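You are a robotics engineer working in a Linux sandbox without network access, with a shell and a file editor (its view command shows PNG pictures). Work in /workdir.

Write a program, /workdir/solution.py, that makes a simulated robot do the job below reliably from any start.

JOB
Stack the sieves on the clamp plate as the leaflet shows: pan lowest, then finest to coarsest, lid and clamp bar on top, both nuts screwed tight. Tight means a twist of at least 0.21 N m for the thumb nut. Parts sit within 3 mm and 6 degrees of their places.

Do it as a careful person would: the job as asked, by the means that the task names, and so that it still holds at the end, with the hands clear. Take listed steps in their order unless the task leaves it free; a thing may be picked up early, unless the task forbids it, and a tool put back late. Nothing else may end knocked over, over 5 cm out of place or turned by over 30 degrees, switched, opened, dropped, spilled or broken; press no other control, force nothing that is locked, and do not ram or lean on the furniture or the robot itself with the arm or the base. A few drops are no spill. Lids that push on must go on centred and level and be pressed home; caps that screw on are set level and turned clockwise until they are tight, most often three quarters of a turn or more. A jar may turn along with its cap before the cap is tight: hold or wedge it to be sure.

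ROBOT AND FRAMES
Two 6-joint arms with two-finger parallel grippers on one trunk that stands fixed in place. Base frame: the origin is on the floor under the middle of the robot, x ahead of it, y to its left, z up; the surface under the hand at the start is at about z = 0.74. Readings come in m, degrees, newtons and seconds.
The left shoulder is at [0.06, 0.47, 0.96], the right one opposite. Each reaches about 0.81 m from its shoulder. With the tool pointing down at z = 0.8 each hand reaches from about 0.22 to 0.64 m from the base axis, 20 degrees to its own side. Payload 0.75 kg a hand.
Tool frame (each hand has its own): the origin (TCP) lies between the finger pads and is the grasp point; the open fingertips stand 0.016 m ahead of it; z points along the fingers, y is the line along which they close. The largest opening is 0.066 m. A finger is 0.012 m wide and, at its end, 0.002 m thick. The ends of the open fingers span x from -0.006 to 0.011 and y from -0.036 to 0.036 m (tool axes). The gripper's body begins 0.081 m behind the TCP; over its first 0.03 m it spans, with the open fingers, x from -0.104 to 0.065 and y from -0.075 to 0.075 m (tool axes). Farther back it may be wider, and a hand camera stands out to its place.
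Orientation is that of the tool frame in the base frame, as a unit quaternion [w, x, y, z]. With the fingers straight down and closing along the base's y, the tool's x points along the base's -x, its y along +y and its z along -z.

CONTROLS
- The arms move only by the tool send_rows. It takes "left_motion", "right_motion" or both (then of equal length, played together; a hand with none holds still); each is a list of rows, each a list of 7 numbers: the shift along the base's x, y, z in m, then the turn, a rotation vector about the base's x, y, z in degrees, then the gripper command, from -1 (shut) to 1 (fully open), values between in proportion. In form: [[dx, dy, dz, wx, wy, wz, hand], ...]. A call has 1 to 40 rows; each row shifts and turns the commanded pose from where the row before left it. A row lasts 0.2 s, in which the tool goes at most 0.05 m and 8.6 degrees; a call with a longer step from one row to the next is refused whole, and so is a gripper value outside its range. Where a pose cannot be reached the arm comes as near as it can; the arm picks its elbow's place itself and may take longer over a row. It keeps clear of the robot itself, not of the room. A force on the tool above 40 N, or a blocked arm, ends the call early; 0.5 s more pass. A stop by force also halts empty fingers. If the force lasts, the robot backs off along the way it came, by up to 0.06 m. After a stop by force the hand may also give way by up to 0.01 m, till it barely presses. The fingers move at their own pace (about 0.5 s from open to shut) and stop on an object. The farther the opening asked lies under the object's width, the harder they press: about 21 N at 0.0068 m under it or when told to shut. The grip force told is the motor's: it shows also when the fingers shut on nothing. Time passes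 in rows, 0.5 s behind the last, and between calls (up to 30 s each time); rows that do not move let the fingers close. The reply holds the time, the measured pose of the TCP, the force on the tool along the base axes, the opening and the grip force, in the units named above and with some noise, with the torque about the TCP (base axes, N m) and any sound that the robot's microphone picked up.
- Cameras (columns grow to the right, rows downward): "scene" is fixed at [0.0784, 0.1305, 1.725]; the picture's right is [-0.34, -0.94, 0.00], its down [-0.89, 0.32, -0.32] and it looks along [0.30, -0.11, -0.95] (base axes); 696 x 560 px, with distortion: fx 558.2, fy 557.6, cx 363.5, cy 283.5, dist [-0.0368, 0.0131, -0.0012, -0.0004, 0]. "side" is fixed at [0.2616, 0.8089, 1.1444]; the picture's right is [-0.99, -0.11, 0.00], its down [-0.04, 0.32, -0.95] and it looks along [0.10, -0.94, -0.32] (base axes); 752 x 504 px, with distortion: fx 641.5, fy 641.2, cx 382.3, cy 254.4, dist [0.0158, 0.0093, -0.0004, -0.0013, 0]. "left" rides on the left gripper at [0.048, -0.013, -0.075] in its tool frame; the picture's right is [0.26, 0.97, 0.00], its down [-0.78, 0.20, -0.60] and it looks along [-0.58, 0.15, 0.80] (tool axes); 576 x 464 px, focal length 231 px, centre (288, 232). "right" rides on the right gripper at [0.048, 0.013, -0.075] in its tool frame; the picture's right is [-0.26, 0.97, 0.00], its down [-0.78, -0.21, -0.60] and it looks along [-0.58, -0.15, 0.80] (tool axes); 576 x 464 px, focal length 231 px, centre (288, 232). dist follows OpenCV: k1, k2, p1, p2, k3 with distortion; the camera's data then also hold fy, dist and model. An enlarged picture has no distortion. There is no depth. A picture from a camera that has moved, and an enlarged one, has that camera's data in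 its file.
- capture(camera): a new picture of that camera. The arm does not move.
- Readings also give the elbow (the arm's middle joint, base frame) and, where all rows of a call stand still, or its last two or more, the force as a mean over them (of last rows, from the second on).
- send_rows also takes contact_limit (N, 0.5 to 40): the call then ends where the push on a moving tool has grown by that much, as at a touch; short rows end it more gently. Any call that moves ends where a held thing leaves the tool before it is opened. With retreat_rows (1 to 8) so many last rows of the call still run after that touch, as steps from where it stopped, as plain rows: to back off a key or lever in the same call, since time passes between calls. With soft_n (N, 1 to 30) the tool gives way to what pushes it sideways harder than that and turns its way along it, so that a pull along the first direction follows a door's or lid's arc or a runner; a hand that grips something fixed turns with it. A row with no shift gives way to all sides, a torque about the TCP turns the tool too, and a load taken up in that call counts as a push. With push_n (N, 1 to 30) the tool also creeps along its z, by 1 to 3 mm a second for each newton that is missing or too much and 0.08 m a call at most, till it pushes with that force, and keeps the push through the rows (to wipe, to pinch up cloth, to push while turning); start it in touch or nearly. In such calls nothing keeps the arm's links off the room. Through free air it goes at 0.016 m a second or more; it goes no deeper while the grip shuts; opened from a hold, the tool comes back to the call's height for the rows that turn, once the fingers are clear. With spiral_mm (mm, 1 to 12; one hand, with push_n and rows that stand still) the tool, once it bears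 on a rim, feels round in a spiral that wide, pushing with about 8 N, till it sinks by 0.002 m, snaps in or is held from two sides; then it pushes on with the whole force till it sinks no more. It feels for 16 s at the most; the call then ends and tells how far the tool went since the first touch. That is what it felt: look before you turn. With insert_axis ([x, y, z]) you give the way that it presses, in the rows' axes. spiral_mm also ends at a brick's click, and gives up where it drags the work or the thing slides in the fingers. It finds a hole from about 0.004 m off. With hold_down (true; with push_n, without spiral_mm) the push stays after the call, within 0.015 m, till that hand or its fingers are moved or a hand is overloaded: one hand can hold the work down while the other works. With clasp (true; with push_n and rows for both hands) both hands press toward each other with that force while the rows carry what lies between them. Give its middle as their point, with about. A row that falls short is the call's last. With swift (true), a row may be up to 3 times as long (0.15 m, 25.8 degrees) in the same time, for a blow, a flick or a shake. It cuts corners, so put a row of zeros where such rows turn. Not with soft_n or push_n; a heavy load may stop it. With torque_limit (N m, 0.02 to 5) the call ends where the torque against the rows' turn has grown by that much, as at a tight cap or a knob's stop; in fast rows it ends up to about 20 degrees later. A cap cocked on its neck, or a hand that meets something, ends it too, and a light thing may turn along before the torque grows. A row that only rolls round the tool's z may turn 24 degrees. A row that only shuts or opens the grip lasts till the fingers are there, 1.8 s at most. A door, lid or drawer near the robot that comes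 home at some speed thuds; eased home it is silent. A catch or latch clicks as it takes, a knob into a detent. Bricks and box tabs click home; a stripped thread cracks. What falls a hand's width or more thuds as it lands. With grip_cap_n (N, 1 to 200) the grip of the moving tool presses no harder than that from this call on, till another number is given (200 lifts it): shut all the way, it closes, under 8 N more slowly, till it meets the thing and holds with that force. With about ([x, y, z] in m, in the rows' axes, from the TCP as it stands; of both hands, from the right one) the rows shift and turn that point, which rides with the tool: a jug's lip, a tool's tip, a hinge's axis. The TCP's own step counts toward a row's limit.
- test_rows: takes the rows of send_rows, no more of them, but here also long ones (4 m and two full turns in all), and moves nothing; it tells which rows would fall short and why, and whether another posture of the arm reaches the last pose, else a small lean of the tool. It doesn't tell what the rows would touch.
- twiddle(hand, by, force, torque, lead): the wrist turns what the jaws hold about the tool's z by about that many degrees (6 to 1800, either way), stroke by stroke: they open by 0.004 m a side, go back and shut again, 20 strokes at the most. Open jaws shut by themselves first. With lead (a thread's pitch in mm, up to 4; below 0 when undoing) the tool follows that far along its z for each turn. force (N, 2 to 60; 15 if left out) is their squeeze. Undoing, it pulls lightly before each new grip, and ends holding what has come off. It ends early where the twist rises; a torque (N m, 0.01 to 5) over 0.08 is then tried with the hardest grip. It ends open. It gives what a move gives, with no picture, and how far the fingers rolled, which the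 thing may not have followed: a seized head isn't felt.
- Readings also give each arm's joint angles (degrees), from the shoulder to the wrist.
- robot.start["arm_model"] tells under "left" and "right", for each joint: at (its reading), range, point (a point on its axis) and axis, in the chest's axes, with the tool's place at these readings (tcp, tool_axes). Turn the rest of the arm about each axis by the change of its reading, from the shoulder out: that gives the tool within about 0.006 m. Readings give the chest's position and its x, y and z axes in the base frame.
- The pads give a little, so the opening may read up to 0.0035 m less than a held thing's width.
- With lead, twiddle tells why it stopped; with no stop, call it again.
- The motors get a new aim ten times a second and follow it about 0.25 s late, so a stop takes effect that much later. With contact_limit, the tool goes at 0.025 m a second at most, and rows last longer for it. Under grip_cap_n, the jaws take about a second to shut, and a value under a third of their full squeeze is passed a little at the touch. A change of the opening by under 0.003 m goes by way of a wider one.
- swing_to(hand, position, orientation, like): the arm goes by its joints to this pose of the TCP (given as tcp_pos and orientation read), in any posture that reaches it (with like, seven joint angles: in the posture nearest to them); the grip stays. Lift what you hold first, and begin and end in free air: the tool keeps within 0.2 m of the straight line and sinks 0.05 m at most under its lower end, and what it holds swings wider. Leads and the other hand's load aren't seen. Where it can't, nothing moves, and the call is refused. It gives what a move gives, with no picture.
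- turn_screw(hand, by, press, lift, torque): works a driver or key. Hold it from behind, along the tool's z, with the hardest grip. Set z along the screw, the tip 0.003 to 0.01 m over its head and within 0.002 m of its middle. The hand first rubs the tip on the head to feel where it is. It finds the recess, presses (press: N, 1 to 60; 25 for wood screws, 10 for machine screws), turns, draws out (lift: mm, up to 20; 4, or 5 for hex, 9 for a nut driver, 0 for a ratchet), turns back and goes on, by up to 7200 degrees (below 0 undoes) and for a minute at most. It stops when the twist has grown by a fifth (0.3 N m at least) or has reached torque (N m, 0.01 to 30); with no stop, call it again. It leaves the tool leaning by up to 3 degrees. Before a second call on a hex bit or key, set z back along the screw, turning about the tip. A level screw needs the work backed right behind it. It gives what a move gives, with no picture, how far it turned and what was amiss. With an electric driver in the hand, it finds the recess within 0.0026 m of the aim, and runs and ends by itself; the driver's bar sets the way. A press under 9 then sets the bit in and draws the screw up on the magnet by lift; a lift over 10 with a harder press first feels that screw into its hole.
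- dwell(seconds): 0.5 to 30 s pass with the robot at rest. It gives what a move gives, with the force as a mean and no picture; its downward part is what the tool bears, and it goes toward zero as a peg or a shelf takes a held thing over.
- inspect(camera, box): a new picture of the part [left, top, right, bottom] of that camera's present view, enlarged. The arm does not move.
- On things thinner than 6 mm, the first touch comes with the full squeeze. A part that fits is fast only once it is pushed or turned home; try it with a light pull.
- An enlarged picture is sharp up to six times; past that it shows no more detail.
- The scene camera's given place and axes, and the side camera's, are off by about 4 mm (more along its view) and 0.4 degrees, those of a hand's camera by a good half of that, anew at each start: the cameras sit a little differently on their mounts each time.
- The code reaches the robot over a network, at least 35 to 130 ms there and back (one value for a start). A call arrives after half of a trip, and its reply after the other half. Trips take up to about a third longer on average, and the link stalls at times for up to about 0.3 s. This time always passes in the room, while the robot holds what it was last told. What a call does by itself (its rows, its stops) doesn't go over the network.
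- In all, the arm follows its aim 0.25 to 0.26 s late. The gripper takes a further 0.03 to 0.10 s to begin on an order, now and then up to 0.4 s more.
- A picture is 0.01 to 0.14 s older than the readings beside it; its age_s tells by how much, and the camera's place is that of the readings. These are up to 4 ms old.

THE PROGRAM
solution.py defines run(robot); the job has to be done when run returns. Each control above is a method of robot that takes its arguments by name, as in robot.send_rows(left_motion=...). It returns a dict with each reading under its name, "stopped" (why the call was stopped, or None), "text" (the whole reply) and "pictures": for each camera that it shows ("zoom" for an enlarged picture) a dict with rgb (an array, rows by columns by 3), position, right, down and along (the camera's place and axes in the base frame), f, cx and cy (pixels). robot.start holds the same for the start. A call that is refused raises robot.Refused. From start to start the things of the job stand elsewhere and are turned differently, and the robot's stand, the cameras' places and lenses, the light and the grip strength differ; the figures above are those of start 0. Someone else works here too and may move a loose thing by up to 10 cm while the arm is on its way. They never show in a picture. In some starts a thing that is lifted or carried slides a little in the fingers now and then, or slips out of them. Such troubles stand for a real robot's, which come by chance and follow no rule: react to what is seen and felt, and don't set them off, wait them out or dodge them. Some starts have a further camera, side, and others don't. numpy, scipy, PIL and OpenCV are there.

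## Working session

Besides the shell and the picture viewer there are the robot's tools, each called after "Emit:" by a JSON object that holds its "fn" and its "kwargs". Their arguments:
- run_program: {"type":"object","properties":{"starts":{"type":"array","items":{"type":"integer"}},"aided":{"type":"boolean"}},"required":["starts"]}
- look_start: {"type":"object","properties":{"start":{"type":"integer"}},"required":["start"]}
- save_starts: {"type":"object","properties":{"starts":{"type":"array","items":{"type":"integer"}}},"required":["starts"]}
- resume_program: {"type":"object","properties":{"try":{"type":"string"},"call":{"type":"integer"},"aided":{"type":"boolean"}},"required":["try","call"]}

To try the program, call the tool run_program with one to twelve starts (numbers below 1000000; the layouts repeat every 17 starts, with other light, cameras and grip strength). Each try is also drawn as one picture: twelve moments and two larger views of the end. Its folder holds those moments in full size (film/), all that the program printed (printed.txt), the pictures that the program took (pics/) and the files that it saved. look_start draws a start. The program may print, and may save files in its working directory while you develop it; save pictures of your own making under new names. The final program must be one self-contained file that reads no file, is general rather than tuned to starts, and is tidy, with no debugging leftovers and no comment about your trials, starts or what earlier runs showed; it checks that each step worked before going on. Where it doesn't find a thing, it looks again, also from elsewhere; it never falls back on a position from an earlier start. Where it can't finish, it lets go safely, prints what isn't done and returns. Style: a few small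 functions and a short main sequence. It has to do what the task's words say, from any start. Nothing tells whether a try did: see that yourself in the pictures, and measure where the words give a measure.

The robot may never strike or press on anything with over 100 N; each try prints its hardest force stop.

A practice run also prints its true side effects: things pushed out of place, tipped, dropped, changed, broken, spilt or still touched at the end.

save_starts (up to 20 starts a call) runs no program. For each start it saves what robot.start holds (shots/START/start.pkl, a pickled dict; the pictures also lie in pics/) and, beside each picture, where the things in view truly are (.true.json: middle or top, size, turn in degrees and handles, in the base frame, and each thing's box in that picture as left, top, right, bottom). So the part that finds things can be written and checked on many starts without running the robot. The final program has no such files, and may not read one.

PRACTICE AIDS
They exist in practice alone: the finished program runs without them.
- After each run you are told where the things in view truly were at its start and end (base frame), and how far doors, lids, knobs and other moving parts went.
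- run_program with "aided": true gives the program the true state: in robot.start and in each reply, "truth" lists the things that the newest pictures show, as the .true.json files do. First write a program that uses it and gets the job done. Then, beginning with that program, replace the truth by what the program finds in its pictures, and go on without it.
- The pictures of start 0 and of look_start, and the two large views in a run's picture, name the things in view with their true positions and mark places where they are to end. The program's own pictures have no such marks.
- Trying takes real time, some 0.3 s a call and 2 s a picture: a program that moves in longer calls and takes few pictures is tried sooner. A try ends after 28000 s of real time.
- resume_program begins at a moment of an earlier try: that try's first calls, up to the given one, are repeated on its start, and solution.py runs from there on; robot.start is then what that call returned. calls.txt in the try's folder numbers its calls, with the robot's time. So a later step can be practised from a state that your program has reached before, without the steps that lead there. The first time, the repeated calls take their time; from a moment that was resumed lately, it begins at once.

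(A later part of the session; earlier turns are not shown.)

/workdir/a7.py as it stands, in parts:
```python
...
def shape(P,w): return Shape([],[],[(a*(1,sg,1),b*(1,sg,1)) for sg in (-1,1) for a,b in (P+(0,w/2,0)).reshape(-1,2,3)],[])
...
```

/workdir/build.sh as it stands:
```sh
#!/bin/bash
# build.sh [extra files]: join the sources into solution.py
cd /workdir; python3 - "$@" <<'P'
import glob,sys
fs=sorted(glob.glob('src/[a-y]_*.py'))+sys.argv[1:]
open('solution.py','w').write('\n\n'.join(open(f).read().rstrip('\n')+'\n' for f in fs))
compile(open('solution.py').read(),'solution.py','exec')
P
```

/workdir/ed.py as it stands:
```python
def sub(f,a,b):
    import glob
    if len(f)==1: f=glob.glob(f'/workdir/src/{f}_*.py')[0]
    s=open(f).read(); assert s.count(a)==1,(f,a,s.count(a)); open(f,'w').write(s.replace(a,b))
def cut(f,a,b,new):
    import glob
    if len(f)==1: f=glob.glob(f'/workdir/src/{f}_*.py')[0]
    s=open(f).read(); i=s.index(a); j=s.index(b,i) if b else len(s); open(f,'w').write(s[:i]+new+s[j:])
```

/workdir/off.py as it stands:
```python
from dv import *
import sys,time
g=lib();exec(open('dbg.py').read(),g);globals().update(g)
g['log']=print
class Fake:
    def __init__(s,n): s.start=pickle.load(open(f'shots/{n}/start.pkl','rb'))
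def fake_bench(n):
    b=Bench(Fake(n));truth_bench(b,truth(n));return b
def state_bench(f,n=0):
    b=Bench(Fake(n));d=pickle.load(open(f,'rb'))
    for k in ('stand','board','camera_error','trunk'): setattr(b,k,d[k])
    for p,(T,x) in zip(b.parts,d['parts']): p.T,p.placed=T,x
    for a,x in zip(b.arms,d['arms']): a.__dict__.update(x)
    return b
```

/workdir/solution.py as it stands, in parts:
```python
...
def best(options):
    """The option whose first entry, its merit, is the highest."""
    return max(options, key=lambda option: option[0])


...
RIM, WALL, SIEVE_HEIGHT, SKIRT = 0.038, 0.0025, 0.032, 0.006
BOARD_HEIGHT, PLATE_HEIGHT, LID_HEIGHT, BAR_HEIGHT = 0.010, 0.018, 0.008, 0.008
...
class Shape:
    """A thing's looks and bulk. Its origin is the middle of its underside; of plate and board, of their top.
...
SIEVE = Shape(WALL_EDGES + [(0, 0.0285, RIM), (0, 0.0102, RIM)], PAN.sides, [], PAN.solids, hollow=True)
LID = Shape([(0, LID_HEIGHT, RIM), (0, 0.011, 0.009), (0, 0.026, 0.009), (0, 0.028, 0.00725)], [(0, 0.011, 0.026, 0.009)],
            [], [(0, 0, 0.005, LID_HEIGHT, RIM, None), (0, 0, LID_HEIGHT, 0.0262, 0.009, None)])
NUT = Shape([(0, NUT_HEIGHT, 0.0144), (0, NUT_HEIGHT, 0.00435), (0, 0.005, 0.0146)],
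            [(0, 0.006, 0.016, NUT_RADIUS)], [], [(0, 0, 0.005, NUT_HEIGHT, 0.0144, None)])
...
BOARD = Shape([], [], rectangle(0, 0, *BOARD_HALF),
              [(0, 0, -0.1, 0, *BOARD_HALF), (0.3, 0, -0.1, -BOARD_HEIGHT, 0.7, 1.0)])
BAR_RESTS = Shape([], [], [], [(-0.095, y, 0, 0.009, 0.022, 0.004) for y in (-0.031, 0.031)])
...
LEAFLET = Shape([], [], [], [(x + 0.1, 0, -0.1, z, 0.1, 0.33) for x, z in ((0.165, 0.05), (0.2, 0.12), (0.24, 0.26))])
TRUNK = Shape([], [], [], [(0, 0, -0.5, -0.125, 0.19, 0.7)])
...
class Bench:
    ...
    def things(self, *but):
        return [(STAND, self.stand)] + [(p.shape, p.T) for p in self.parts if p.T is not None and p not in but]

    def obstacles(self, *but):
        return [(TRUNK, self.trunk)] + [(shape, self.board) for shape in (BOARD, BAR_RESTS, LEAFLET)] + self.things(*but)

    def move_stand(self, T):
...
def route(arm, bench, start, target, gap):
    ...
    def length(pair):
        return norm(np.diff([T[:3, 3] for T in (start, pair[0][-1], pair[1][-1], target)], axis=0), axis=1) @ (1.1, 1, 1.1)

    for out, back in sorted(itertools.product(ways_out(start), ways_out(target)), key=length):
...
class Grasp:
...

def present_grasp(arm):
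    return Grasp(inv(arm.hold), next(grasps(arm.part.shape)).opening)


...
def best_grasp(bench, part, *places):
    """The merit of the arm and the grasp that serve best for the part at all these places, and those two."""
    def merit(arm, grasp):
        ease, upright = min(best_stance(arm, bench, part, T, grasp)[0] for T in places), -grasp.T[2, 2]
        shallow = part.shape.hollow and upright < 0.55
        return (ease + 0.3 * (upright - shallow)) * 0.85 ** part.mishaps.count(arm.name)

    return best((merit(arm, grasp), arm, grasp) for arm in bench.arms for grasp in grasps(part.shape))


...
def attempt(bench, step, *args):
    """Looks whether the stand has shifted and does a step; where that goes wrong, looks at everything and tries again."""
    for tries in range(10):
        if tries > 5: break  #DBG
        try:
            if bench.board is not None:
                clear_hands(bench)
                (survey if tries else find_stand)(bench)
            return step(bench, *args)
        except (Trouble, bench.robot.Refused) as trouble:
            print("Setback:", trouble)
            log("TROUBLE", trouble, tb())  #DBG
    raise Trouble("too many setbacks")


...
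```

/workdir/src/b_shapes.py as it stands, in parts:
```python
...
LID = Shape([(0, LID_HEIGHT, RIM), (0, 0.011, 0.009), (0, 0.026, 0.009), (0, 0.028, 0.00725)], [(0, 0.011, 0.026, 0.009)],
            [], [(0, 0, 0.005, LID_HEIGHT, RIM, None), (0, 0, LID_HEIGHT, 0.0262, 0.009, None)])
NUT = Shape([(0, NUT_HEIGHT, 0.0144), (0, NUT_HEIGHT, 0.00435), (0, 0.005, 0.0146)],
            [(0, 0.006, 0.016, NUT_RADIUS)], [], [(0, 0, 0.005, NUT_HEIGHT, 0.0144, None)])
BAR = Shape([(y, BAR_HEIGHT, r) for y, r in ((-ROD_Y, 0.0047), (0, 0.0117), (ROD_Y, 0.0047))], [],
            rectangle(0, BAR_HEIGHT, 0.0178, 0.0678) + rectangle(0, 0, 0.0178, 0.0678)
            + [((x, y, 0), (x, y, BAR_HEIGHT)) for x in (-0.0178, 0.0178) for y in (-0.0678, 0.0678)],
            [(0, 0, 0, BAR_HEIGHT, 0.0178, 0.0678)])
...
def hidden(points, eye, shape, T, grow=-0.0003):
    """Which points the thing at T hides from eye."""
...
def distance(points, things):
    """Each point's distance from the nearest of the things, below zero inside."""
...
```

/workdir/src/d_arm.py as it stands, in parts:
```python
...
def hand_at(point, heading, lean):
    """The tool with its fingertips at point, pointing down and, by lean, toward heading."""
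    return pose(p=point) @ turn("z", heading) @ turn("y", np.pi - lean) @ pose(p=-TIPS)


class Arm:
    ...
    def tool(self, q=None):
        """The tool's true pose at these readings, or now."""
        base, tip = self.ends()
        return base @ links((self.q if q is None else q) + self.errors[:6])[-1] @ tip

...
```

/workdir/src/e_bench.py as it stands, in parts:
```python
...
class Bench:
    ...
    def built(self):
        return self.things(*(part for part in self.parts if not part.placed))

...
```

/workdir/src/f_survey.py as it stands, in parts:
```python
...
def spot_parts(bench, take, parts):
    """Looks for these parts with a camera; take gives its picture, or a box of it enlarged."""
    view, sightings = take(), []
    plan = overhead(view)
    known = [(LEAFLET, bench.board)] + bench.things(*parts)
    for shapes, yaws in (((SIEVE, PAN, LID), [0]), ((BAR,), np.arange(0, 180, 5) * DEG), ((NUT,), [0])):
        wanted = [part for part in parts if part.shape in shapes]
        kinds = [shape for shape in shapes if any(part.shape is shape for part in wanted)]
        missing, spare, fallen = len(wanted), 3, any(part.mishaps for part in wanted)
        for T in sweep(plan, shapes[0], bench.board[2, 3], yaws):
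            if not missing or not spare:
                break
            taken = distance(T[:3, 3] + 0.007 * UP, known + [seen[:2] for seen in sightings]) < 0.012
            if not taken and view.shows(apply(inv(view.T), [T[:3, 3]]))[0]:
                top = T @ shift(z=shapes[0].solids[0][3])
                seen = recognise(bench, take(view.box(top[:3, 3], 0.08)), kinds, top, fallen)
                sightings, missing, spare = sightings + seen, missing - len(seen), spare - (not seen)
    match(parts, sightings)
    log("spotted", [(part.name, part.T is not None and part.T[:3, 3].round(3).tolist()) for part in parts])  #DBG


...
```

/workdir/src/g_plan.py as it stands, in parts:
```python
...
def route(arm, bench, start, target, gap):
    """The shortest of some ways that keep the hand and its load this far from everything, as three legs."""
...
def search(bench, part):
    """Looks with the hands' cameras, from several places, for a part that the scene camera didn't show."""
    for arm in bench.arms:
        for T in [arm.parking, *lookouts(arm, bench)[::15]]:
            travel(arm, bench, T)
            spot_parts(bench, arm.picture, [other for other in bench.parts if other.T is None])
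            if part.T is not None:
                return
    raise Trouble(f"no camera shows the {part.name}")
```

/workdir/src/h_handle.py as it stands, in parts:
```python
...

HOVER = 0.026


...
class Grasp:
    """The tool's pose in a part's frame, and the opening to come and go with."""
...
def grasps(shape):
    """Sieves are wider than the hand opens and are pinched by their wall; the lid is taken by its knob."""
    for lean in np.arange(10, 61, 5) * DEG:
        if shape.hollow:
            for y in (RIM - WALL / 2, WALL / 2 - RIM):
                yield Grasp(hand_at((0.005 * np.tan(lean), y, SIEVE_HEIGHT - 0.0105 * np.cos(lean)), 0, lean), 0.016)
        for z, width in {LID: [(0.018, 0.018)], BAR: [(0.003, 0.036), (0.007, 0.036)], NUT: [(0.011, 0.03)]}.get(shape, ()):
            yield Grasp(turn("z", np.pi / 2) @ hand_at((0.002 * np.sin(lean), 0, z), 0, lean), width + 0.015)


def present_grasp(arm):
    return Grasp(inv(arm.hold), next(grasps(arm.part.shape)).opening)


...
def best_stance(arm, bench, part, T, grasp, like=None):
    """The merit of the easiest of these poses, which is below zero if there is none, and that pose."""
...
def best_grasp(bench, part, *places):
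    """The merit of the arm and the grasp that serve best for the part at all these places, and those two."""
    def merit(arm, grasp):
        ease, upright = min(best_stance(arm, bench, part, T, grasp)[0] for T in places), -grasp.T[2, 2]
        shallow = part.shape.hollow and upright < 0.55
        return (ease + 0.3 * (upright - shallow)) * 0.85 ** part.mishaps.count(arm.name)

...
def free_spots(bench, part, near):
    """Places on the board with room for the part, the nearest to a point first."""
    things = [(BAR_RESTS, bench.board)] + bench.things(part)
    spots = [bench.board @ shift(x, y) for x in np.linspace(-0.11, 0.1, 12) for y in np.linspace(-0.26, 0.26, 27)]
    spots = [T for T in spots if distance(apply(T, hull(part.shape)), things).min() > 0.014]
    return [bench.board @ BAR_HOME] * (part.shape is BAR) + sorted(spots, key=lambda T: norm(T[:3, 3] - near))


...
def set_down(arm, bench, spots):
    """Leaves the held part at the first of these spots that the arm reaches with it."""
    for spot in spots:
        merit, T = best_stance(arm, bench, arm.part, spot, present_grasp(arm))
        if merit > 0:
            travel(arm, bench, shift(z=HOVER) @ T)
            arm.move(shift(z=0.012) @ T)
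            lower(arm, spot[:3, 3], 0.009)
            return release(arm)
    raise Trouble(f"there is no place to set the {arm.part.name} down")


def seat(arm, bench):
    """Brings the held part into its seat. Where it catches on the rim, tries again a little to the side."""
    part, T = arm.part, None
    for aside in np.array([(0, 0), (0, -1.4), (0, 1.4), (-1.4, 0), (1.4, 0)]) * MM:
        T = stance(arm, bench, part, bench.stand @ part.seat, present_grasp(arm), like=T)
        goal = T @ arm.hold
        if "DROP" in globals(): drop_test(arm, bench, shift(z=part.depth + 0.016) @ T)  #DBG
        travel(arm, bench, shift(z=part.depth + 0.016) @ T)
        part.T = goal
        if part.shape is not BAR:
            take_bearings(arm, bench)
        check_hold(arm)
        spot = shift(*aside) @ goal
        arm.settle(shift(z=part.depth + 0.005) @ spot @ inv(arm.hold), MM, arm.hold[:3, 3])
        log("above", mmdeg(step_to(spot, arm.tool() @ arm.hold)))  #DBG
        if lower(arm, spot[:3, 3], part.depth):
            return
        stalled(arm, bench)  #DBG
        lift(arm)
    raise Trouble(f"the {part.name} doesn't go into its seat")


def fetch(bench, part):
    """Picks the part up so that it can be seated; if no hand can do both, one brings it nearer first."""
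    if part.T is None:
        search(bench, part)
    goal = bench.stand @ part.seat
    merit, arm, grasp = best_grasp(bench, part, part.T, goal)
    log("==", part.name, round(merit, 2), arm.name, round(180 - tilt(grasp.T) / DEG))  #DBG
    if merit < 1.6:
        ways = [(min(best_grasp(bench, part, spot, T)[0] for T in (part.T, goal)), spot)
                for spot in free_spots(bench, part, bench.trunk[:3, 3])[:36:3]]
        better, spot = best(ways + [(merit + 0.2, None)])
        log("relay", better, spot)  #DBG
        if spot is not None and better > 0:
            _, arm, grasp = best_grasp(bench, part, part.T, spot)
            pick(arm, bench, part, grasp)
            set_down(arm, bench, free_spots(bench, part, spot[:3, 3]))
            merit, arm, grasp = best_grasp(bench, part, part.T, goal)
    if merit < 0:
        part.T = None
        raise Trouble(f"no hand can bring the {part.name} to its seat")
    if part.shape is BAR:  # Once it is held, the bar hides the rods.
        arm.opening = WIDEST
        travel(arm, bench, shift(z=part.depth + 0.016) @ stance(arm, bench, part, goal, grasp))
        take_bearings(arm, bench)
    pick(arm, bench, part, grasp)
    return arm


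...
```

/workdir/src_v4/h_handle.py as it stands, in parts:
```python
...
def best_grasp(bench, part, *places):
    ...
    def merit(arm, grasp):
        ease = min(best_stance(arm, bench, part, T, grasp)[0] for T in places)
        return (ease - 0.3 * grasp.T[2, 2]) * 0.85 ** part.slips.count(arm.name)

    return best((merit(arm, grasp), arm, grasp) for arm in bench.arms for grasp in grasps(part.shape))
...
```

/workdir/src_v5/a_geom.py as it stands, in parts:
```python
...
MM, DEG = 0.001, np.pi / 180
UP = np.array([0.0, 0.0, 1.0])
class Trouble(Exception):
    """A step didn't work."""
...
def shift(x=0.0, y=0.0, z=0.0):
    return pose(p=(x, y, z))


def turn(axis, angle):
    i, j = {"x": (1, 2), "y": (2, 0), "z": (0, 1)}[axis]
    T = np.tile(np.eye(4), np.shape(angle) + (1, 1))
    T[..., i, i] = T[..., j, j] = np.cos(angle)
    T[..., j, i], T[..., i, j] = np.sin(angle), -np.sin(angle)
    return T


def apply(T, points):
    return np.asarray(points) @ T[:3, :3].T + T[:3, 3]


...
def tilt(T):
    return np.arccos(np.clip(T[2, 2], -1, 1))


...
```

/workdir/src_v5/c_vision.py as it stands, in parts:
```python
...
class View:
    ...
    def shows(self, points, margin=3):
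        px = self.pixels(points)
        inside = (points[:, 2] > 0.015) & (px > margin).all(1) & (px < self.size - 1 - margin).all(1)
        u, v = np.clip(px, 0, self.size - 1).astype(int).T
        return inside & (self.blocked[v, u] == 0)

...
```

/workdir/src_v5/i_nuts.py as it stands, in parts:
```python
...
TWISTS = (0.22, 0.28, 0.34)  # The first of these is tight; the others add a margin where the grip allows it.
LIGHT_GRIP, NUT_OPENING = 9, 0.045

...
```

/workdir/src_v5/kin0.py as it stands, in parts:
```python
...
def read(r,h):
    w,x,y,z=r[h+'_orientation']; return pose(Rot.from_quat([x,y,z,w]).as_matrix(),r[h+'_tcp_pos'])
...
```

```bash
cd /workdir; python3 - <<'E'
from ed import *
sub('h','''        for z, width in {LID: [(0.018, 0.018)], BAR: [(0.003, 0.036), (0.007, 0.036)], NUT: [(0.011, 0.03)]}.get(shape, ()):
            yield Grasp(turn("z", np.pi / 2) @ hand_at((0.002 * np.sin(lean), 0, z), 0, lean), width + 0.015)
''','''        for z, opening in MIDDLE_GRASPS.get(shape, ()):
            yield Grasp(turn("z", np.pi / 2) @ hand_at((0.002 * np.sin(lean), 0, z), 0, lean), opening)
''')
sub('h','''HOVER = 0.026
''','''HOVER, NUT_OPENING = 0.026, 0.045
# The fingertips' heights and the openings with which a part may be taken about its middle.
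MIDDLE_GRASPS = {LID: [(0.018, 0.033)], NUT: [(0.011, NUT_OPENING)],
                 BAR: [(0.003, 0.051), (0.007, 0.051), (0.007, 0.046)]}
''')
sub('i','LIGHT_GRIP, NUT_OPENING = 9, 0.045','LIGHT_GRIP = 9')
sub('h','shallow = part.shape.hollow and upright < 0.55','shallow = part.shape not in (LID, NUT) and upright < 0.55')
sub('h','''    """Leaves the held part at the first of these spots that the arm reaches with it."""
    for spot in spots:
''','''    """Leaves the held part at the first of these spots that the arm reaches with it; if need be, just above one."""
    for spot in (shift(z=z) @ T for z in (0, 0.005, 0.01, 0.02) for T in spots):
''')
sub('h','''        part.T = None
        raise Trouble(f"no hand can''','''        part.T = goal
        raise Trouble(f"no hand can''')
sub('g','''    raise Trouble(f"no camera shows the {part.name}")
''','''    part.T = bench.stand @ part.seat  # The last place to look: it may lie on the stack.
''')
sub('f','''            taken = distance(T[:3, 3] + 0.007 * UP, known + [seen[:2] for seen in sightings]) < 0.012
            if not taken and view.shows(apply(inv(view.T), [T[:3, 3]]))[0]:
                top = T @ shift(z=shapes[0].solids[0][3])
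''','''            top = T @ shift(z=shapes[0].solids[0][3])
            taken = distance(T[:3, 3] + 0.007 * UP, known + [seen[:2] for seen in sightings]) < 0.012
            covered = any(hidden([top[:3, 3]], view.T[:3, 3], *thing) for thing in bench.built()[1:])
            if not taken and not covered and view.shows(apply(inv(view.T), [T[:3, 3]]))[0]:
''')
E
cat > e3.py <<'E'
from off import *
import glob
g['log']=lambda *a:None
last=lambda d:sorted(glob.glob(f'{d}/state*.pkl'),key=lambda f:int(f.split('state')[1][:-4]))
for s in (173,179,181):
    b=state_bench(last(f'runs/045_start{s}')[-1]);p=b.parts[7]
    p.T=b.stand@{173:shift(-.083,-.009,-.018),179:shift(-.084,.011,-.018),181:shift(-.075,.004,-.018)@turn('z',-5*DEG)}[s]
    goal=b.stand@p.seat;t=time.time()
    print(s,best_grasp(b,p,p.T,goal)[0],max(min(best_grasp(b,p,spot,T)[0] for T in (p.T,goal)) for spot in free_spots(b,p,b.trunk[:3,3])[:36:3]),time.time()-t)
for s,a in ((171,1),(175,0),(184,0)):
    b=state_bench(last(f'runs/045_start{s}')[-1]);p=b.parts[7];arm=b.arms[a];arm.part=p
    spots=free_spots(b,p,arm.tool()[:3,3])
    for spot in (shift(z=z) @ T for z in (0, 0.005, 0.01, 0.02) for T in spots):
        m,T=best_stance(arm,b,p,spot,present_grasp(arm))
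        if m>0:
            print(s,m,(spot-b.stand)[:3,3]*1000,len(route(arm,b,arm.tool(),shift(z=HOVER)@T,.014)));p.T=spot
            arm.part=None;print(best_grasp(b,p,p.T,b.stand@p.seat)[0]);break
for d in sorted(glob.glob('runs/04[23]_start*')):
    fs=last(d)
    if len(fs)<10: continue
    b=state_bench(fs[8]);p=b.parts[7];m,arm,gr=best_grasp(b,p,p.T,b.stand@p.seat)
    print(d,round(m,2),arm.name,round(180-tilt(gr.T)/DEG),gr.opening)
E
python3 e3.py
```

```text
173 -0.7045576740963376 1.2505160921323417 10.883165121078491
179 -0.7045576740963376 1.3962183802681756 10.686393022537231
181 -0.7045576740963376 -0.7045576740963376 12.822681188583374
171 1.0089245266295472 [-81.31 119.39  -8.  ] 3
1.859796739999779
175 0.8424634024980943 [ -82.93 -119.74   -8.  ] 3
1.9943644344819498
184 1.0872286173814545 [-100.04 -120.61  -13.  ] 3
1.4162268475892201
runs/042_start131 2.05 right 30 0.051
runs/042_start132 1.96 right 40 0.051
runs/042_start133 1.78 left 55 0.046
runs/042_start134 1.98 left 40 0.051
runs/042_start135 1.97 left 40 0.051
runs/042_start136 2.03 right 35 0.051
runs/042_start137 2.07 right 30 0.051
runs/042_start138 1.97 left 40 0.051
runs/042_start139 1.54 left 55 0.046
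runs/042_start140 1.73 left 55 0.046
runs/042_start141 2.03 right 35 0.051
runs/042_start142 1.86 right 50 0.046
runs/043_start137 2.06 right 30 0.051
runs/043_start144 1.78 right 55 0.046
runs/043_start145 2.04 right 35 0.051
runs/043_start146 2.04 right 30 0.051
runs/043_start147 2.03 right 30 0.051
runs/043_start148 2.04 right 30 0.051
runs/043_start149 1.96 right 40 0.051
runs/043_start150 1.75 left 55 0.046
runs/043_start151 1.98 left 40 0.051
runs/043_start152 1.96 left 40 0.051
runs/043_start153 2.02 right 35 0.051
```

```bash
cd /workdir; python3 - <<'E'
from ed import *
cut('h','HOVER, NUT_OPENING','def present_grasp','''HOVER, NUT_OPENING = 0.026, 0.045
# Ways to take a part about its middle: the fingertips' height, the opening, and how much less that way is liked.
MIDDLE_GRASPS = {LID: [(0.018, 0.033, 0)], NUT: [(0.011, NUT_OPENING, 0)],
                 BAR: [(0.003, 0.051, 0), (0.007, 0.051, 0), (0.007, 0.046, 0.2)]}


@dataclass
class Grasp:
    """The tool's pose in a part's frame, the opening to come and go with, and how well it is liked."""
    T: np.ndarray
    opening: float
    worth: float = 0.0


def grasps(shape):
    """Sieves are wider than the hand opens and are pinched by their wall; the lid is taken by its knob.

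    At the greatest lean the fingers get little of a sieve's wall, and the camera sees the bar edge-on.
    """
    for lean in np.arange(10, 61, 5) * DEG:
        worth = 0.3 * (np.cos(lean) - (lean > 57 * DEG and shape not in (LID, NUT)))
        for y in (RIM - WALL / 2, WALL / 2 - RIM) if shape.hollow else ():
            tips = 0.005 * np.tan(lean), y, SIEVE_HEIGHT - 0.0105 * np.cos(lean)
            yield Grasp(hand_at(tips, 0, lean), 0.016, worth)
        for z, opening, cost in MIDDLE_GRASPS.get(shape, ()):
            yield Grasp(turn("z", np.pi / 2) @ hand_at((0.002 * np.sin(lean), 0, z), 0, lean), opening, worth - cost)


''')
cut('h','        ease, upright =','''
    return best((merit(arm''','''        ease = min(best_stance(arm, bench, part, T, grasp)[0] for T in places)
        return (ease + grasp.worth) * 0.85 ** part.mishaps.count(arm.name)
''')
E
cat > final.sh <<'E'
#!/bin/bash
cd /workdir; ./build.sh; sed -i '/#DBG$/d' solution.py; python3 -c "import solution"; wc -l solution.py; awk 'length>120{print FNR": "length}' solution.py
E
chmod +x final.sh; python3 e3.py | head -14; ./final.sh; python3 -m pyflakes solution.py 2>&1 | head; python3 - <<'E'
import re,ast,collections
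s=open('/workdir/solution.py').read()
c=collections.Counter(re.findall(r'[A-Za-z_][A-Za-z_0-9]*',s))
t=ast.parse(s)
names=set()
for n in ast.walk(t):
    if isinstance(n,(ast.FunctionDef,ast.ClassDef)): names.add(n.name)
    if isinstance(n,ast.Name) and isinstance(n.ctx,ast.Store): names.add(n.id)
    if isinstance(n,ast.Attribute) and isinstance(n.ctx,ast.Store): names.add(n.attr)
    if isinstance(n,ast.arg): names.add(n.arg)
print([n for n in names if c[n]<2])
import builtins
loads={n.id for n in ast.walk(t) if isinstance(n,ast.Name) and isinstance(n.ctx,ast.Load)}
print(loads-names-set(dir(builtins)))
for f in ast.walk(t):
    if isinstance(f,ast.FunctionDef):
        st={n.id for n in ast.walk(f) if isinstance(n,ast.Name) and isinstance(n.ctx,ast.Store)}|{a.arg for a in f.args.args}
        ld={n.id for n in ast.walk(f) if isinstance(n,ast.Name) and isinstance(n.ctx,ast.Load)}
        if st-ld-{'_'}: print(f.name,st-ld)
E
```

```text
173 -0.7045576740963376 1.0505160921323418 15.320788383483887
179 -0.7045576740963376 1.1962183802681756 12.473775863647461
181 -0.7045576740963376 -0.7045576740963376 11.449531555175781
171 1.0089245266295472 [-81.31 119.39  -8.  ] 3
1.859796739999779
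175 0.8424634024980943 [ -82.93 -119.74   -8.  ] 3
1.9943644344819498
184 1.0872286173814545 [-100.04 -120.61  -13.  ] 3
1.4162268475892201
runs/042_start131 2.05 right 30 0.051
runs/042_start132 1.96 right 40 0.051
runs/042_start133 1.77 left 55 0.051
runs/042_start134 1.98 left 40 0.051
runs/042_start135 1.97 left 40 0.051
1430 solution.py
128: 122
679: 121
880: 123
1396: 122
python3.13: No module named pyflakes
[]
{'Rotation', 'linear_sum_assignment', 'itertools', 'trouble', 'norm', 'field', 'cv2', 'stop', 'dataclass', 'contextlib', 'np', 'inv'}
strength {'self'}
```

```bash
cd /workdir; sed -n '128p;679p;880p;1396p' solution.py; python3 - <<'E'
from ed import *
sub('b','''LID = Shape([(0, LID_HEIGHT, RIM), (0, 0.011, 0.009), (0, 0.026, 0.009), (0, 0.028, 0.00725)], [(0, 0.011, 0.026, 0.009)],
            [], [(0, 0, 0.005''','''LID = Shape([(0, LID_HEIGHT, RIM), (0, 0.011, 0.009), (0, 0.026, 0.009), (0, 0.028, 0.00725)],
            [(0, 0.011, 0.026, 0.009)], [],
            [(0, 0, 0.005''')
sub('e','''        return [(TRUNK, self.trunk)] + [(shape, self.board) for shape in (BOARD, BAR_RESTS, LEAFLET)] + self.things(*but)
''','''        fixed = [(TRUNK, self.trunk)] + [(shape, self.board) for shape in (BOARD, BAR_RESTS, LEAFLET)]
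        return fixed + self.things(*but)
''')
sub('g','''        return norm(np.diff([T[:3, 3] for T in (start, pair[0][-1], pair[1][-1], target)], axis=0), axis=1) @ (1.1, 1, 1.1)
''','''        corners = [T[:3, 3] for T in (start, pair[0][-1], pair[1][-1], target)]
        return norm(np.diff(corners, axis=0), axis=1) @ (1.1, 1, 1.1)
''')
sub('j','''"""Looks whether the stand has shifted and does a step; where that goes wrong, looks at everything and tries again."""''','''"""Looks whether the stand has shifted and does a step; if that fails, looks at everything and tries again."""''')
E
./final.sh; grep -n "DBG\|log(\|show(\|open(\|PARTIAL\|DROP\|pickle" solution.py; tail -62 solution.py; cp solution.py final_v1.py; cp -r src src_v6
```

```text
LID = Shape([(0, LID_HEIGHT, RIM), (0, 0.011, 0.009), (0, 0.026, 0.009), (0, 0.028, 0.00725)], [(0, 0.011, 0.026, 0.009)],
        return [(TRUNK, self.trunk)] + [(shape, self.board) for shape in (BOARD, BAR_RESTS, LEAFLET)] + self.things(*but)
        return norm(np.diff([T[:3, 3] for T in (start, pair[0][-1], pair[1][-1], target)], axis=0), axis=1) @ (1.1, 1, 1.1)
    """Looks whether the stand has shifted and does a step; where that goes wrong, looks at everything and tries again."""
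1433 solution.py
# ---------------------------------------------------------------- the job

def get_ready(bench):
    """Clears the scene camera's view, finds the things and learns where the hands truly are."""
    if bench.board is None:
        for arm in bench.arms:
            arm.move(arm.parking, pace=1.5)
        survey(bench)
    for arm in bench.arms:
        calibrate(arm, bench)


def clear_hands(bench):
    """Sets down what a hand still holds, and takes both hands away."""
    for arm in [arm for arm in bench.arms if arm.part]:
        part = arm.part
        part.mishaps.append(arm.name)
        if holds(arm):
            lift(arm)
            set_down(arm, bench, free_spots(bench, part, arm.tool()[:3, 3]))
        else:  # Unless it shows elsewhere, it has fallen onto the stack.
            arm.grip(present_grasp(arm).opening)
            arm.part, part.T = None, bench.stand @ part.seat
    park(bench)


def attempt(bench, step, *args):
    """Looks whether the stand has shifted and does a step; if that fails, looks at everything and tries again."""
    for tries in range(10):
        try:
            if bench.board is not None:
                clear_hands(bench)
                (survey if tries else find_stand)(bench)
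            return step(bench, *args)
        except (Trouble, bench.robot.Refused) as trouble:
            print("Setback:", trouble)
    raise Trouble("too many setbacks")


def put_on(bench, part):
    if not part.placed:
        place(bench, part)
    if part.gap > 1.5 * MM:
        run_down(bench, part)


def run(robot):
    bench = Bench(robot)
    steps = [("finding the kit", get_ready)]
    steps += [(f"putting on the {part.name}", put_on, part) for part in bench.parts]
    first, second = bench.parts[-2:]
    steps += [(f"snugging the {second.name}", tighten, second, TWISTS[:1])]
    steps += [(f"tightening the {nut.name}", tighten, nut, TWISTS) for nut in (first, second)]
    try:
        while steps:
            attempt(bench, *steps[0][1:])
            steps.pop(0)
    except Trouble:
        print("Not done:", ", ".join(step[0] for step in steps))
    with contextlib.suppress(Trouble):
        if bench.board is not None:
            attempt(bench, clear_hands)
```

Emit:
{"fn": "run_program", "kwargs": {"starts": [204,205,206,207,208,209,210,211,212,213,217,218]}}

```text
start 204: the program ran to its end; ended at 1728 s after 888 calls; force stops 0; side effects: none; picture: runs/046_start204/film.png
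truly, at the start (base frame, m): sieve pan middle [0.299, 0.137, 0.764], turned 143.0 degrees; finest sieve middle [0.464, -0.305, 0.766], turned 178.0 degrees; fine sieve middle [0.372, -0.185, 0.766], turned -90.0 degrees; medium sieve middle [0.389, 0.273, 0.765], turned -144.0 degrees; coarse sieve middle [0.558, -0.238, 0.766], turned -85.0 degrees; coarsest sieve middle [0.489, 0.137, 0.766], turned -165.0 degrees; sieve lid middle [0.525, 0.257, 0.764], turned -17.0 degrees; clamp bar middle [0.362, -0.045, 0.763], turned -90.0 degrees; thumb nut middle [0.28, -0.287, 0.748], turned -66.0 degrees; thumb nut middle [0.269, -0.231, 0.748], turned 54.0 degrees; sieve clamp plate middle [0.487, -0.045, 0.851], turned -90.0 degrees; sieve kit board middle [0.457, -0.045, 0.749], turned -90.0 degrees; sieve leaflet middle [0.735, 0.001, 0.873], turned -95.0 degrees
truly, at the end (base frame, m): sieve pan middle [0.486, -0.042, 0.785], turned 59.0 degrees; finest sieve middle [0.485, -0.043, 0.811], turned 24.0 degrees; fine sieve middle [0.485, -0.042, 0.836], turned 135.0 degrees; medium sieve middle [0.485, -0.042, 0.862], turned 96.0 degrees; coarse sieve middle [0.485, -0.042, 0.888], turned -62.0 degrees; coarsest sieve middle [0.485, -0.042, 0.914], turned 149.0 degrees; sieve lid middle [0.484, -0.042, 0.938], turned -142.0 degrees; clamp bar middle [0.486, -0.043, 0.938], turned -87.0 degrees; thumb nut middle [0.488, -0.096, 0.95], turned -91.0 degrees; thumb nut middle [0.483, 0.011, 0.95], turned -48.0 degrees
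Setback: the left nut doesn't sit properly

start 205: the program ran to its end; ended at 1778 s after 857 calls; force stops 0; side effects: none; picture: runs/046_start205/film.png
truly, at the start (base frame, m): sieve pan middle [0.413, 0.101, 0.766], turned -26.0 degrees; finest sieve middle [0.553, -0.327, 0.766], turned -142.0 degrees; fine sieve middle [0.391, -0.194, 0.766], turned 78.0 degrees; medium sieve middle [0.294, 0.087, 0.763], turned 73.0 degrees; coarse sieve middle [0.519, -0.209, 0.766], turned 57.0 degrees; coarsest sieve middle [0.542, 0.091, 0.766], turned 17.0 degrees; sieve lid middle [0.507, 0.247, 0.764], turned 17.0 degrees; clamp bar middle [0.362, -0.045, 0.763], turned -90.0 degrees; thumb nut middle [0.3, -0.22, 0.75], turned 153.0 degrees; thumb nut middle [0.406, -0.38, 0.748], turned 46.0 degrees; sieve clamp plate middle [0.487, -0.045, 0.851], turned -90.0 degrees; sieve kit board middle [0.457, -0.045, 0.749], turned -90.0 degrees; sieve leaflet middle [0.745, 0.034, 0.873], turned -82.0 degrees
truly, at the end (base frame, m): sieve pan middle [0.491, -0.044, 0.785], turned -109.0 degrees; finest sieve middle [0.49, -0.045, 0.811], turned -64.0 degrees; fine sieve middle [0.49, -0.045, 0.836], turned 141.0 degrees; medium sieve middle [0.49, -0.044, 0.862], turned -23.0 degrees; coarse sieve middle [0.489, -0.044, 0.888], turned 90.0 degrees; coarsest sieve middle [0.49, -0.044, 0.914], turned 31.0 degrees; sieve lid middle [0.49, -0.044, 0.938], turned 92.0 degrees; clamp bar middle [0.492, -0.044, 0.938], turned -89.0 degrees; thumb nut middle [0.49, 0.01, 0.95], turned 51.0 degrees; thumb nut middle [0.491, -0.098, 0.95], turned -96.0 degrees
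Setback: stopped in row 8 (right hand): the held thing left the tool; the commanded pose is now the measured one

start 206: the program ran to its end; ended at 1606 s after 799 calls; force stops 0; side effects: none; picture: runs/046_start206/film.png
truly, at the start (base frame, m): sieve pan middle [0.372, 0.145, 0.766], turned -90.0 degrees; finest sieve middle [0.483, -0.329, 0.762], turned 179.0 degrees; fine sieve middle [0.372, -0.135, 0.766], turned -90.0 degrees; medium sieve middle [0.385, 0.293, 0.766], turned -14.0 degrees; coarse sieve middle [0.56, -0.14, 0.766], turned -111.0 degrees; coarsest sieve middle [0.487, 0.145, 0.766], turned -90.0 degrees; sieve lid middle [0.522, 0.305, 0.764], turned 144.0 degrees; clamp bar middle [0.362, 0.005, 0.763], turned -90.0 degrees; thumb nut middle [0.289, 0.085, 0.748], turned 63.0 degrees; thumb nut middle [0.277, -0.197, 0.748], turned -43.0 degrees; sieve clamp plate middle [0.487, 0.005, 0.851], turned -90.0 degrees; sieve kit board middle [0.457, 0.005, 0.749], turned -90.0 degrees
truly, at the end (base frame, m): sieve pan middle [0.488, 0.005, 0.785], turned -139.0 degrees; finest sieve middle [0.488, 0.005, 0.811], turned -35.0 degrees; fine sieve middle [0.488, 0.005, 0.837], turned -48.0 degrees; medium sieve middle [0.488, 0.005, 0.862], turned -61.0 degrees; coarse sieve middle [0.488, 0.005, 0.888], turned -95.0 degrees; coarsest sieve middle [0.489, 0.004, 0.914], turned -77.0 degrees; sieve lid middle [0.489, 0.004, 0.938], turned 143.0 degrees; clamp bar middle [0.488, 0.004, 0.938], turned -90.0 degrees; thumb nut middle [0.488, 0.059, 0.95], turned -7.0 degrees; thumb nut middle [0.488, -0.049, 0.95], turned -53.0 degrees
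Setback: stopped in row 5 (left hand): the held thing left the tool; the commanded pose is now the measured one

start 207: the program ran to its end; ended at 1780 s after 878 calls; force stops 0; side effects: none; picture: runs/046_start207/film.png
truly, at the start (base frame, m): sieve pan middle [0.507, 0.222, 0.766], turned 80.0 degrees; finest sieve middle [0.514, -0.271, 0.766], turned -48.0 degrees; fine sieve middle [0.578, -0.146, 0.766], turned -75.0 degrees; medium sieve middle [0.395, 0.293, 0.766], turned -54.0 degrees; coarse sieve middle [0.369, -0.317, 0.764], turned -174.0 degrees; coarsest sieve middle [0.626, 0.146, 0.766], turned 25.0 degrees; sieve lid middle [0.623, 0.3, 0.764], turned 108.0 degrees; clamp bar middle [0.412, 0.005, 0.763], turned -90.0 degrees; thumb nut middle [0.35, -0.11, 0.75], turned 174.0 degrees; thumb nut middle [0.345, 0.002, 0.748], turned 96.0 degrees; sieve clamp plate middle [0.537, 0.005, 0.851], turned -90.0 degrees; sieve kit board middle [0.507, 0.005, 0.749], turned -90.0 degrees
truly, at the end (base frame, m): sieve pan middle [0.542, 0.003, 0.785], turned -171.0 degrees; finest sieve middle [0.542, 0.002, 0.811], turned 55.0 degrees; fine sieve middle [0.543, 0.002, 0.836], turned -50.0 degrees; medium sieve middle [0.543, 0.002, 0.862], turned -169.0 degrees; coarse sieve middle [0.543, 0.002, 0.888], turned -14.0 degrees; coarsest sieve middle [0.544, 0.002, 0.914], turned 23.0 degrees; sieve lid middle [0.544, 0.002, 0.938], turned 106.0 degrees; clamp bar middle [0.543, 0.003, 0.938], turned -87.0 degrees; thumb nut middle [0.545, -0.052, 0.95], turned -92.0 degrees; thumb nut middle [0.539, 0.056, 0.95], turned 70.0 degrees
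Setback: the finest sieve isn't where it was

start 208: the program ran to its end; ended at 1807 s after 946 calls; force stops 0; side effects: none; picture: runs/046_start208/film.png
truly, at the start (base frame, m): sieve pan middle [0.422, 0.145, 0.766], turned -90.0 degrees; finest sieve middle [0.537, -0.245, 0.766], turned -90.0 degrees; fine sieve middle [0.354, -0.271, 0.765], turned 36.0 degrees; medium sieve middle [0.335, 0.269, 0.762], turned -151.0 degrees; coarse sieve middle [0.621, -0.14, 0.766], turned -105.0 degrees; coarsest sieve middle [0.557, 0.184, 0.766], turned -175.0 degrees; sieve lid middle [0.596, 0.312, 0.764], turned 97.0 degrees; clamp bar middle [0.412, 0.005, 0.763], turned -90.0 degrees; thumb nut middle [0.494, -0.334, 0.748], turned 12.0 degrees; thumb nut middle [0.332, -0.112, 0.748], turned -178.0 degrees; sieve clamp plate middle [0.537, 0.005, 0.851], turned -90.0 degrees; sieve kit board middle [0.507, 0.005, 0.749], turned -90.0 degrees
truly, at the end (base frame, m): sieve pan middle [0.538, 0.004, 0.785], turned -168.0 degrees; finest sieve middle [0.538, 0.004, 0.811], turned -3.0 degrees; fine sieve middle [0.538, 0.004, 0.836], turned 39.0 degrees; medium sieve middle [0.539, 0.004, 0.862], turned -133.0 degrees; coarse sieve middle [0.539, 0.004, 0.888], turned -85.0 degrees; coarsest sieve middle [0.539, 0.004, 0.914], turned 144.0 degrees; sieve lid middle [0.539, 0.004, 0.938], turned 42.0 degrees; clamp bar middle [0.539, 0.005, 0.938], turned -89.0 degrees; thumb nut middle [0.539, -0.049, 0.95], turned -175.0 degrees; thumb nut middle [0.538, 0.059, 0.95], turned -167.0 degrees
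Setback: the clamp bar doesn't sit properly

start 209: the program ran to its end; ended at 1113 s after 488 calls; force stops 0; side effects: none; picture: runs/046_start209/film.png
truly, at the start (base frame, m): sieve pan middle [0.372, 0.095, 0.766], turned -90.0 degrees; finest sieve middle [0.396, -0.35, 0.766], turned -174.0 degrees; fine sieve middle [0.356, -0.227, 0.766], turned 42.0 degrees; medium sieve middle [0.355, 0.237, 0.766], turned 117.0 degrees; coarse sieve middle [0.487, -0.185, 0.766], turned -90.0 degrees; coarsest sieve middle [0.495, 0.1, 0.766], turned -108.0 degrees; sieve lid middle [0.581, 0.235, 0.764], turned 104.0 degrees; clamp bar middle [0.362, -0.045, 0.763], turned -90.0 degrees; thumb nut middle [0.3, -0.043, 0.75], turned -24.0 degrees; thumb nut middle [0.562, -0.297, 0.758], turned 114.0 degrees; sieve clamp plate middle [0.487, -0.045, 0.851], turned -90.0 degrees; sieve kit board middle [0.457, -0.045, 0.749], turned -90.0 degrees; sieve leaflet middle [0.733, -0.145, 0.873], turned -93.0 degrees
truly, at the end (base frame, m): sieve pan middle [0.487, -0.044, 0.785], turned -106.0 degrees; finest sieve middle [0.487, -0.045, 0.811], turned 61.0 degrees; fine sieve middle [0.487, -0.044, 0.837], turned -114.0 degrees; medium sieve middle [0.487, -0.044, 0.863], turned 9.0 degrees; coarse sieve middle [0.487, -0.044, 0.889], turned -51.0 degrees; coarsest sieve middle [0.488, -0.044, 0.915], turned -150.0 degrees; sieve lid middle [0.488, -0.043, 0.939], turned 51.0 degrees; clamp bar middle [0.05, 0.218, 0.05], turned 6.0 degrees; thumb nut middle [0.3, -0.043, 0.75], turned -24.0 degrees; thumb nut middle [0.562, -0.297, 0.758], turned 114.0 degrees
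Setback: stopped in row 5 (right hand): the held thing left the tool; the commanded pose is now the measured one
Setback: the clamp bar isn't where it was
Setback: the clamp bar isn't where it was
Setback: the clamp bar isn't in the fingers as it should be
Setback: the clamp bar isn't where it was
Setback: no hand can bring the clamp bar to its seat
Setback: the clamp bar isn't where it was
Setback: the clamp bar isn't in the fingers as it should be
Setback: the clamp bar isn't where it was
Setback: the clamp bar isn't where it was
Not done: putting on the clamp bar, putting on the left nut, putting on the right nut, snugging the right nut, tightening the left nut, tightening the right nut

start 210: the program ran to its end; ended at 1761 s after 923 calls; force stops 0; side effects: none; picture: runs/046_start210/film.png
truly, at the start (base frame, m): sieve pan middle [0.377, 0.098, 0.766], turned 137.0 degrees; finest sieve middle [0.572, -0.386, 0.761], turned -127.0 degrees; fine sieve middle [0.393, -0.233, 0.766], turned 42.0 degrees; medium sieve middle [0.365, 0.28, 0.763], turned 163.0 degrees; coarse sieve middle [0.526, -0.231, 0.766], turned 92.0 degrees; coarsest sieve middle [0.552, 0.126, 0.766], turned -73.0 degrees; sieve lid middle [0.499, 0.239, 0.764], turned -178.0 degrees; clamp bar middle [0.412, -0.045, 0.763], turned -90.0 degrees; thumb nut middle [0.431, -0.324, 0.758], turned 31.0 degrees; thumb nut middle [0.365, -0.35, 0.758], turned 22.0 degrees; sieve clamp plate middle [0.537, -0.045, 0.851], turned -90.0 degrees; sieve kit board middle [0.507, -0.045, 0.749], turned -90.0 degrees
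truly, at the end (base frame, m): sieve pan middle [0.551, -0.04, 0.785], turned 110.0 degrees; finest sieve middle [0.551, -0.04, 0.811], turned -29.0 degrees; fine sieve middle [0.55, -0.04, 0.837], turned -70.0 degrees; medium sieve middle [0.551, -0.04, 0.862], turned 36.0 degrees; coarse sieve middle [0.551, -0.04, 0.888], turned 128.0 degrees; coarsest sieve middle [0.551, -0.039, 0.914], turned -38.0 degrees; sieve lid middle [0.551, -0.039, 0.938], turned -117.0 degrees; clamp bar middle [0.551, -0.041, 0.938], turned -99.0 degrees; thumb nut middle [0.56, 0.013, 0.95], turned -60.0 degrees; thumb nut middle [0.542, -0.093, 0.95], turned -179.0 degrees

start 211: the program ran to its end; ended at 1837 s after 973 calls; force stops 0; side effects: none; picture: runs/046_start211/film.png
truly, at the start (base frame, m): sieve pan middle [0.343, 0.21, 0.763], turned 134.0 degrees; finest sieve middle [0.504, -0.352, 0.756], turned -165.0 degrees; fine sieve middle [0.422, -0.135, 0.766], turned -90.0 degrees; medium sieve middle [0.437, 0.337, 0.762], turned 118.0 degrees; coarse sieve middle [0.614, -0.295, 0.766], turned 163.0 degrees; coarsest sieve middle [0.612, 0.217, 0.766], turned 176.0 degrees; sieve lid middle [0.557, 0.324, 0.762], turned -90.0 degrees; clamp bar middle [0.412, 0.005, 0.763], turned -90.0 degrees; thumb nut middle [0.412, -0.251, 0.758], turned 8.0 degrees; thumb nut middle [0.312, -0.142, 0.748], turned -64.0 degrees; sieve clamp plate middle [0.537, 0.005, 0.851], turned -90.0 degrees; sieve kit board middle [0.507, 0.005, 0.749], turned -90.0 degrees
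truly, at the end (base frame, m): sieve pan middle [0.532, 0.008, 0.785], turned 141.0 degrees; finest sieve middle [0.532, 0.007, 0.811], turned -41.0 degrees; fine sieve middle [0.532, 0.007, 0.836], turned -4.0 degrees; medium sieve middle [0.532, 0.007, 0.862], turned -29.0 degrees; coarse sieve middle [0.532, 0.007, 0.888], turned -142.0 degrees; coarsest sieve middle [0.533, 0.007, 0.914], turned 140.0 degrees; sieve lid middle [0.533, 0.006, 0.938], turned 155.0 degrees; clamp bar middle [0.532, 0.008, 0.938], turned -85.0 degrees; thumb nut middle [0.527, 0.062, 0.95], turned 118.0 degrees; thumb nut middle [0.536, -0.046, 0.95], turned -85.0 degrees
Setback: the left nut isn't where it was
Setback: the left nut doesn't sit properly

start 212: the program ran to its end; ended at 1887 s after 998 calls; force stops 0; side effects: none; picture: runs/046_start212/film.png
truly, at the start (base frame, m): sieve pan middle [0.375, 0.146, 0.766], turned 142.0 degrees; finest sieve middle [0.555, -0.335, 0.762], turned -147.0 degrees; fine sieve middle [0.346, -0.269, 0.763], turned -7.0 degrees; medium sieve middle [0.417, 0.269, 0.766], turned 83.0 degrees; coarse sieve middle [0.367, -0.157, 0.766], turned -26.0 degrees; coarsest sieve middle [0.558, 0.199, 0.766], turned -179.0 degrees; sieve lid middle [0.542, 0.31, 0.764], turned -124.0 degrees; clamp bar middle [0.412, 0.005, 0.763], turned -90.0 degrees; thumb nut middle [0.608, -0.245, 0.758], turned -111.0 degrees; thumb nut middle [0.539, -0.134, 0.758], turned 135.0 degrees; sieve kit board middle [0.507, 0.005, 0.749], turned -90.0 degrees; sieve clamp plate middle [0.537, 0.005, 0.851], turned -90.0 degrees
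truly, at the end (base frame, m): sieve pan middle [0.538, 0.005, 0.785], turned 85.0 degrees; finest sieve middle [0.537, 0.005, 0.811], turned -42.0 degrees; fine sieve middle [0.537, 0.004, 0.837], turned -12.0 degrees; medium sieve middle [0.536, 0.004, 0.862], turned -40.0 degrees; coarse sieve middle [0.537, 0.004, 0.888], turned 83.0 degrees; coarsest sieve middle [0.537, 0.004, 0.914], turned 141.0 degrees; sieve lid middle [0.537, 0.004, 0.938], turned 123.0 degrees; clamp bar middle [0.539, 0.004, 0.938], turned -89.0 degrees; thumb nut middle [0.539, -0.049, 0.95], turned 156.0 degrees; thumb nut middle [0.537, 0.059, 0.95], turned 89.0 degrees

start 213: the program ran to its end; ended at 1724 s after 863 calls; force stops 0; side effects: none; picture: runs/046_start213/film.png
truly, at the start (base frame, m): sieve pan middle [0.403, 0.1, 0.766], turned -18.0 degrees; finest sieve middle [0.496, -0.386, 0.761], turned -43.0 degrees; fine sieve middle [0.366, -0.345, 0.766], turned -16.0 degrees; medium sieve middle [0.333, 0.225, 0.766], turned -18.0 degrees; coarse sieve middle [0.451, -0.221, 0.766], turned -114.0 degrees; coarsest sieve middle [0.522, 0.112, 0.766], turned 142.0 degrees; sieve lid middle [0.516, 0.234, 0.764], turned 73.0 degrees; clamp bar middle [0.362, -0.045, 0.763], turned -90.0 degrees; thumb nut middle [0.303, -0.075, 0.753], turned 114.0 degrees; thumb nut middle [0.572, -0.268, 0.758], turned 91.0 degrees; sieve clamp plate middle [0.487, -0.045, 0.851], turned -90.0 degrees; sieve kit board middle [0.457, -0.045, 0.749], turned -90.0 degrees; sieve leaflet middle [0.763, -0.157, 0.873], turned -83.0 degrees
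truly, at the end (base frame, m): sieve pan middle [0.486, -0.042, 0.785], turned -75.0 degrees; finest sieve middle [0.486, -0.042, 0.811], turned 89.0 degrees; fine sieve middle [0.486, -0.042, 0.836], turned -156.0 degrees; medium sieve middle [0.486, -0.043, 0.862], turned 77.0 degrees; coarse sieve middle [0.486, -0.043, 0.888], turned -95.0 degrees; coarsest sieve middle [0.486, -0.044, 0.914], turned 162.0 degrees; sieve lid middle [0.486, -0.044, 0.938], turned 145.0 degrees; clamp bar middle [0.487, -0.043, 0.938], turned -87.0 degrees; thumb nut middle [0.489, -0.097, 0.95], turned -115.0 degrees; thumb nut middle [0.484, 0.011, 0.95], turned 85.0 degrees

start 217: the program ran to its end; ended at 1748 s after 889 calls; force stops 0; side effects: none; picture: runs/046_start217/film.png
truly, at the start (base frame, m): sieve pan middle [0.369, 0.027, 0.766], turned -90.0 degrees; finest sieve middle [0.629, -0.246, 0.766], turned -91.0 degrees; fine sieve middle [0.476, -0.411, 0.765], turned 89.0 degrees; medium sieve middle [0.375, 0.149, 0.766], turned -124.0 degrees; coarse sieve middle [0.368, -0.425, 0.763], turned -158.0 degrees; coarsest sieve middle [0.548, 0.057, 0.766], turned -99.0 degrees; sieve lid middle [0.52, 0.236, 0.76], turned -103.0 degrees; clamp bar middle [0.412, -0.095, 0.763], turned -90.0 degrees; thumb nut middle [0.571, -0.416, 0.751], turned -172.0 degrees; thumb nut middle [0.344, -0.272, 0.748], turned -22.0 degrees; sieve kit board middle [0.507, -0.095, 0.749], turned -90.0 degrees; sieve clamp plate middle [0.537, -0.095, 0.851], turned -90.0 degrees
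truly, at the end (base frame, m): sieve pan middle [0.534, -0.094, 0.785], turned 127.0 degrees; finest sieve middle [0.534, -0.094, 0.811], turned -117.0 degrees; fine sieve middle [0.535, -0.093, 0.837], turned 159.0 degrees; medium sieve middle [0.534, -0.094, 0.862], turned -178.0 degrees; coarse sieve middle [0.535, -0.094, 0.888], turned -51.0 degrees; coarsest sieve middle [0.535, -0.094, 0.914], turned -115.0 degrees; sieve lid middle [0.535, -0.093, 0.938], turned -150.0 degrees; clamp bar middle [0.536, -0.095, 0.938], turned -89.0 degrees; thumb nut middle [0.536, -0.148, 0.95], turned 137.0 degrees; thumb nut middle [0.534, -0.04, 0.95], turned 27.0 degrees

start 218: the program ran to its end; ended at 1732 s after 870 calls; force stops 0; side effects: none; picture: runs/046_start218/film.png
truly, at the start (base frame, m): sieve pan middle [0.461, -0.152, 0.766], turned -61.0 degrees; finest sieve middle [0.621, -0.229, 0.766], turned -10.0 degrees; fine sieve middle [0.449, -0.361, 0.756], turned -130.0 degrees; medium sieve middle [0.453, 0.259, 0.766], turned -176.0 degrees; coarse sieve middle [0.336, -0.129, 0.762], turned 113.0 degrees; coarsest sieve middle [0.437, 0.151, 0.766], turned 169.0 degrees; sieve lid middle [0.555, 0.255, 0.764], turned -94.0 degrees; clamp bar middle [0.412, 0.005, 0.763], turned -90.0 degrees; thumb nut middle [0.598, -0.122, 0.758], turned 140.0 degrees; thumb nut middle [0.537, -0.337, 0.748], turned -97.0 degrees; sieve kit board middle [0.507, 0.005, 0.749], turned -90.0 degrees; sieve clamp plate middle [0.537, 0.005, 0.851], turned -90.0 degrees
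truly, at the end (base frame, m): sieve pan middle [0.537, 0.004, 0.785], turned 15.0 degrees; finest sieve middle [0.537, 0.005, 0.811], turned 24.0 degrees; fine sieve middle [0.536, 0.005, 0.836], turned -6.0 degrees; medium sieve middle [0.536, 0.005, 0.862], turned 72.0 degrees; coarse sieve middle [0.536, 0.005, 0.888], turned 157.0 degrees; coarsest sieve middle [0.536, 0.005, 0.914], turned -110.0 degrees; sieve lid middle [0.536, 0.006, 0.938], turned -31.0 degrees; clamp bar middle [0.538, 0.005, 0.938], turned -88.0 degrees; thumb nut middle [0.535, 0.059, 0.95], turned 126.0 degrees; thumb nut middle [0.54, -0.049, 0.95], turned 122.0 degrees
Setback: the left nut doesn't sit properly
```

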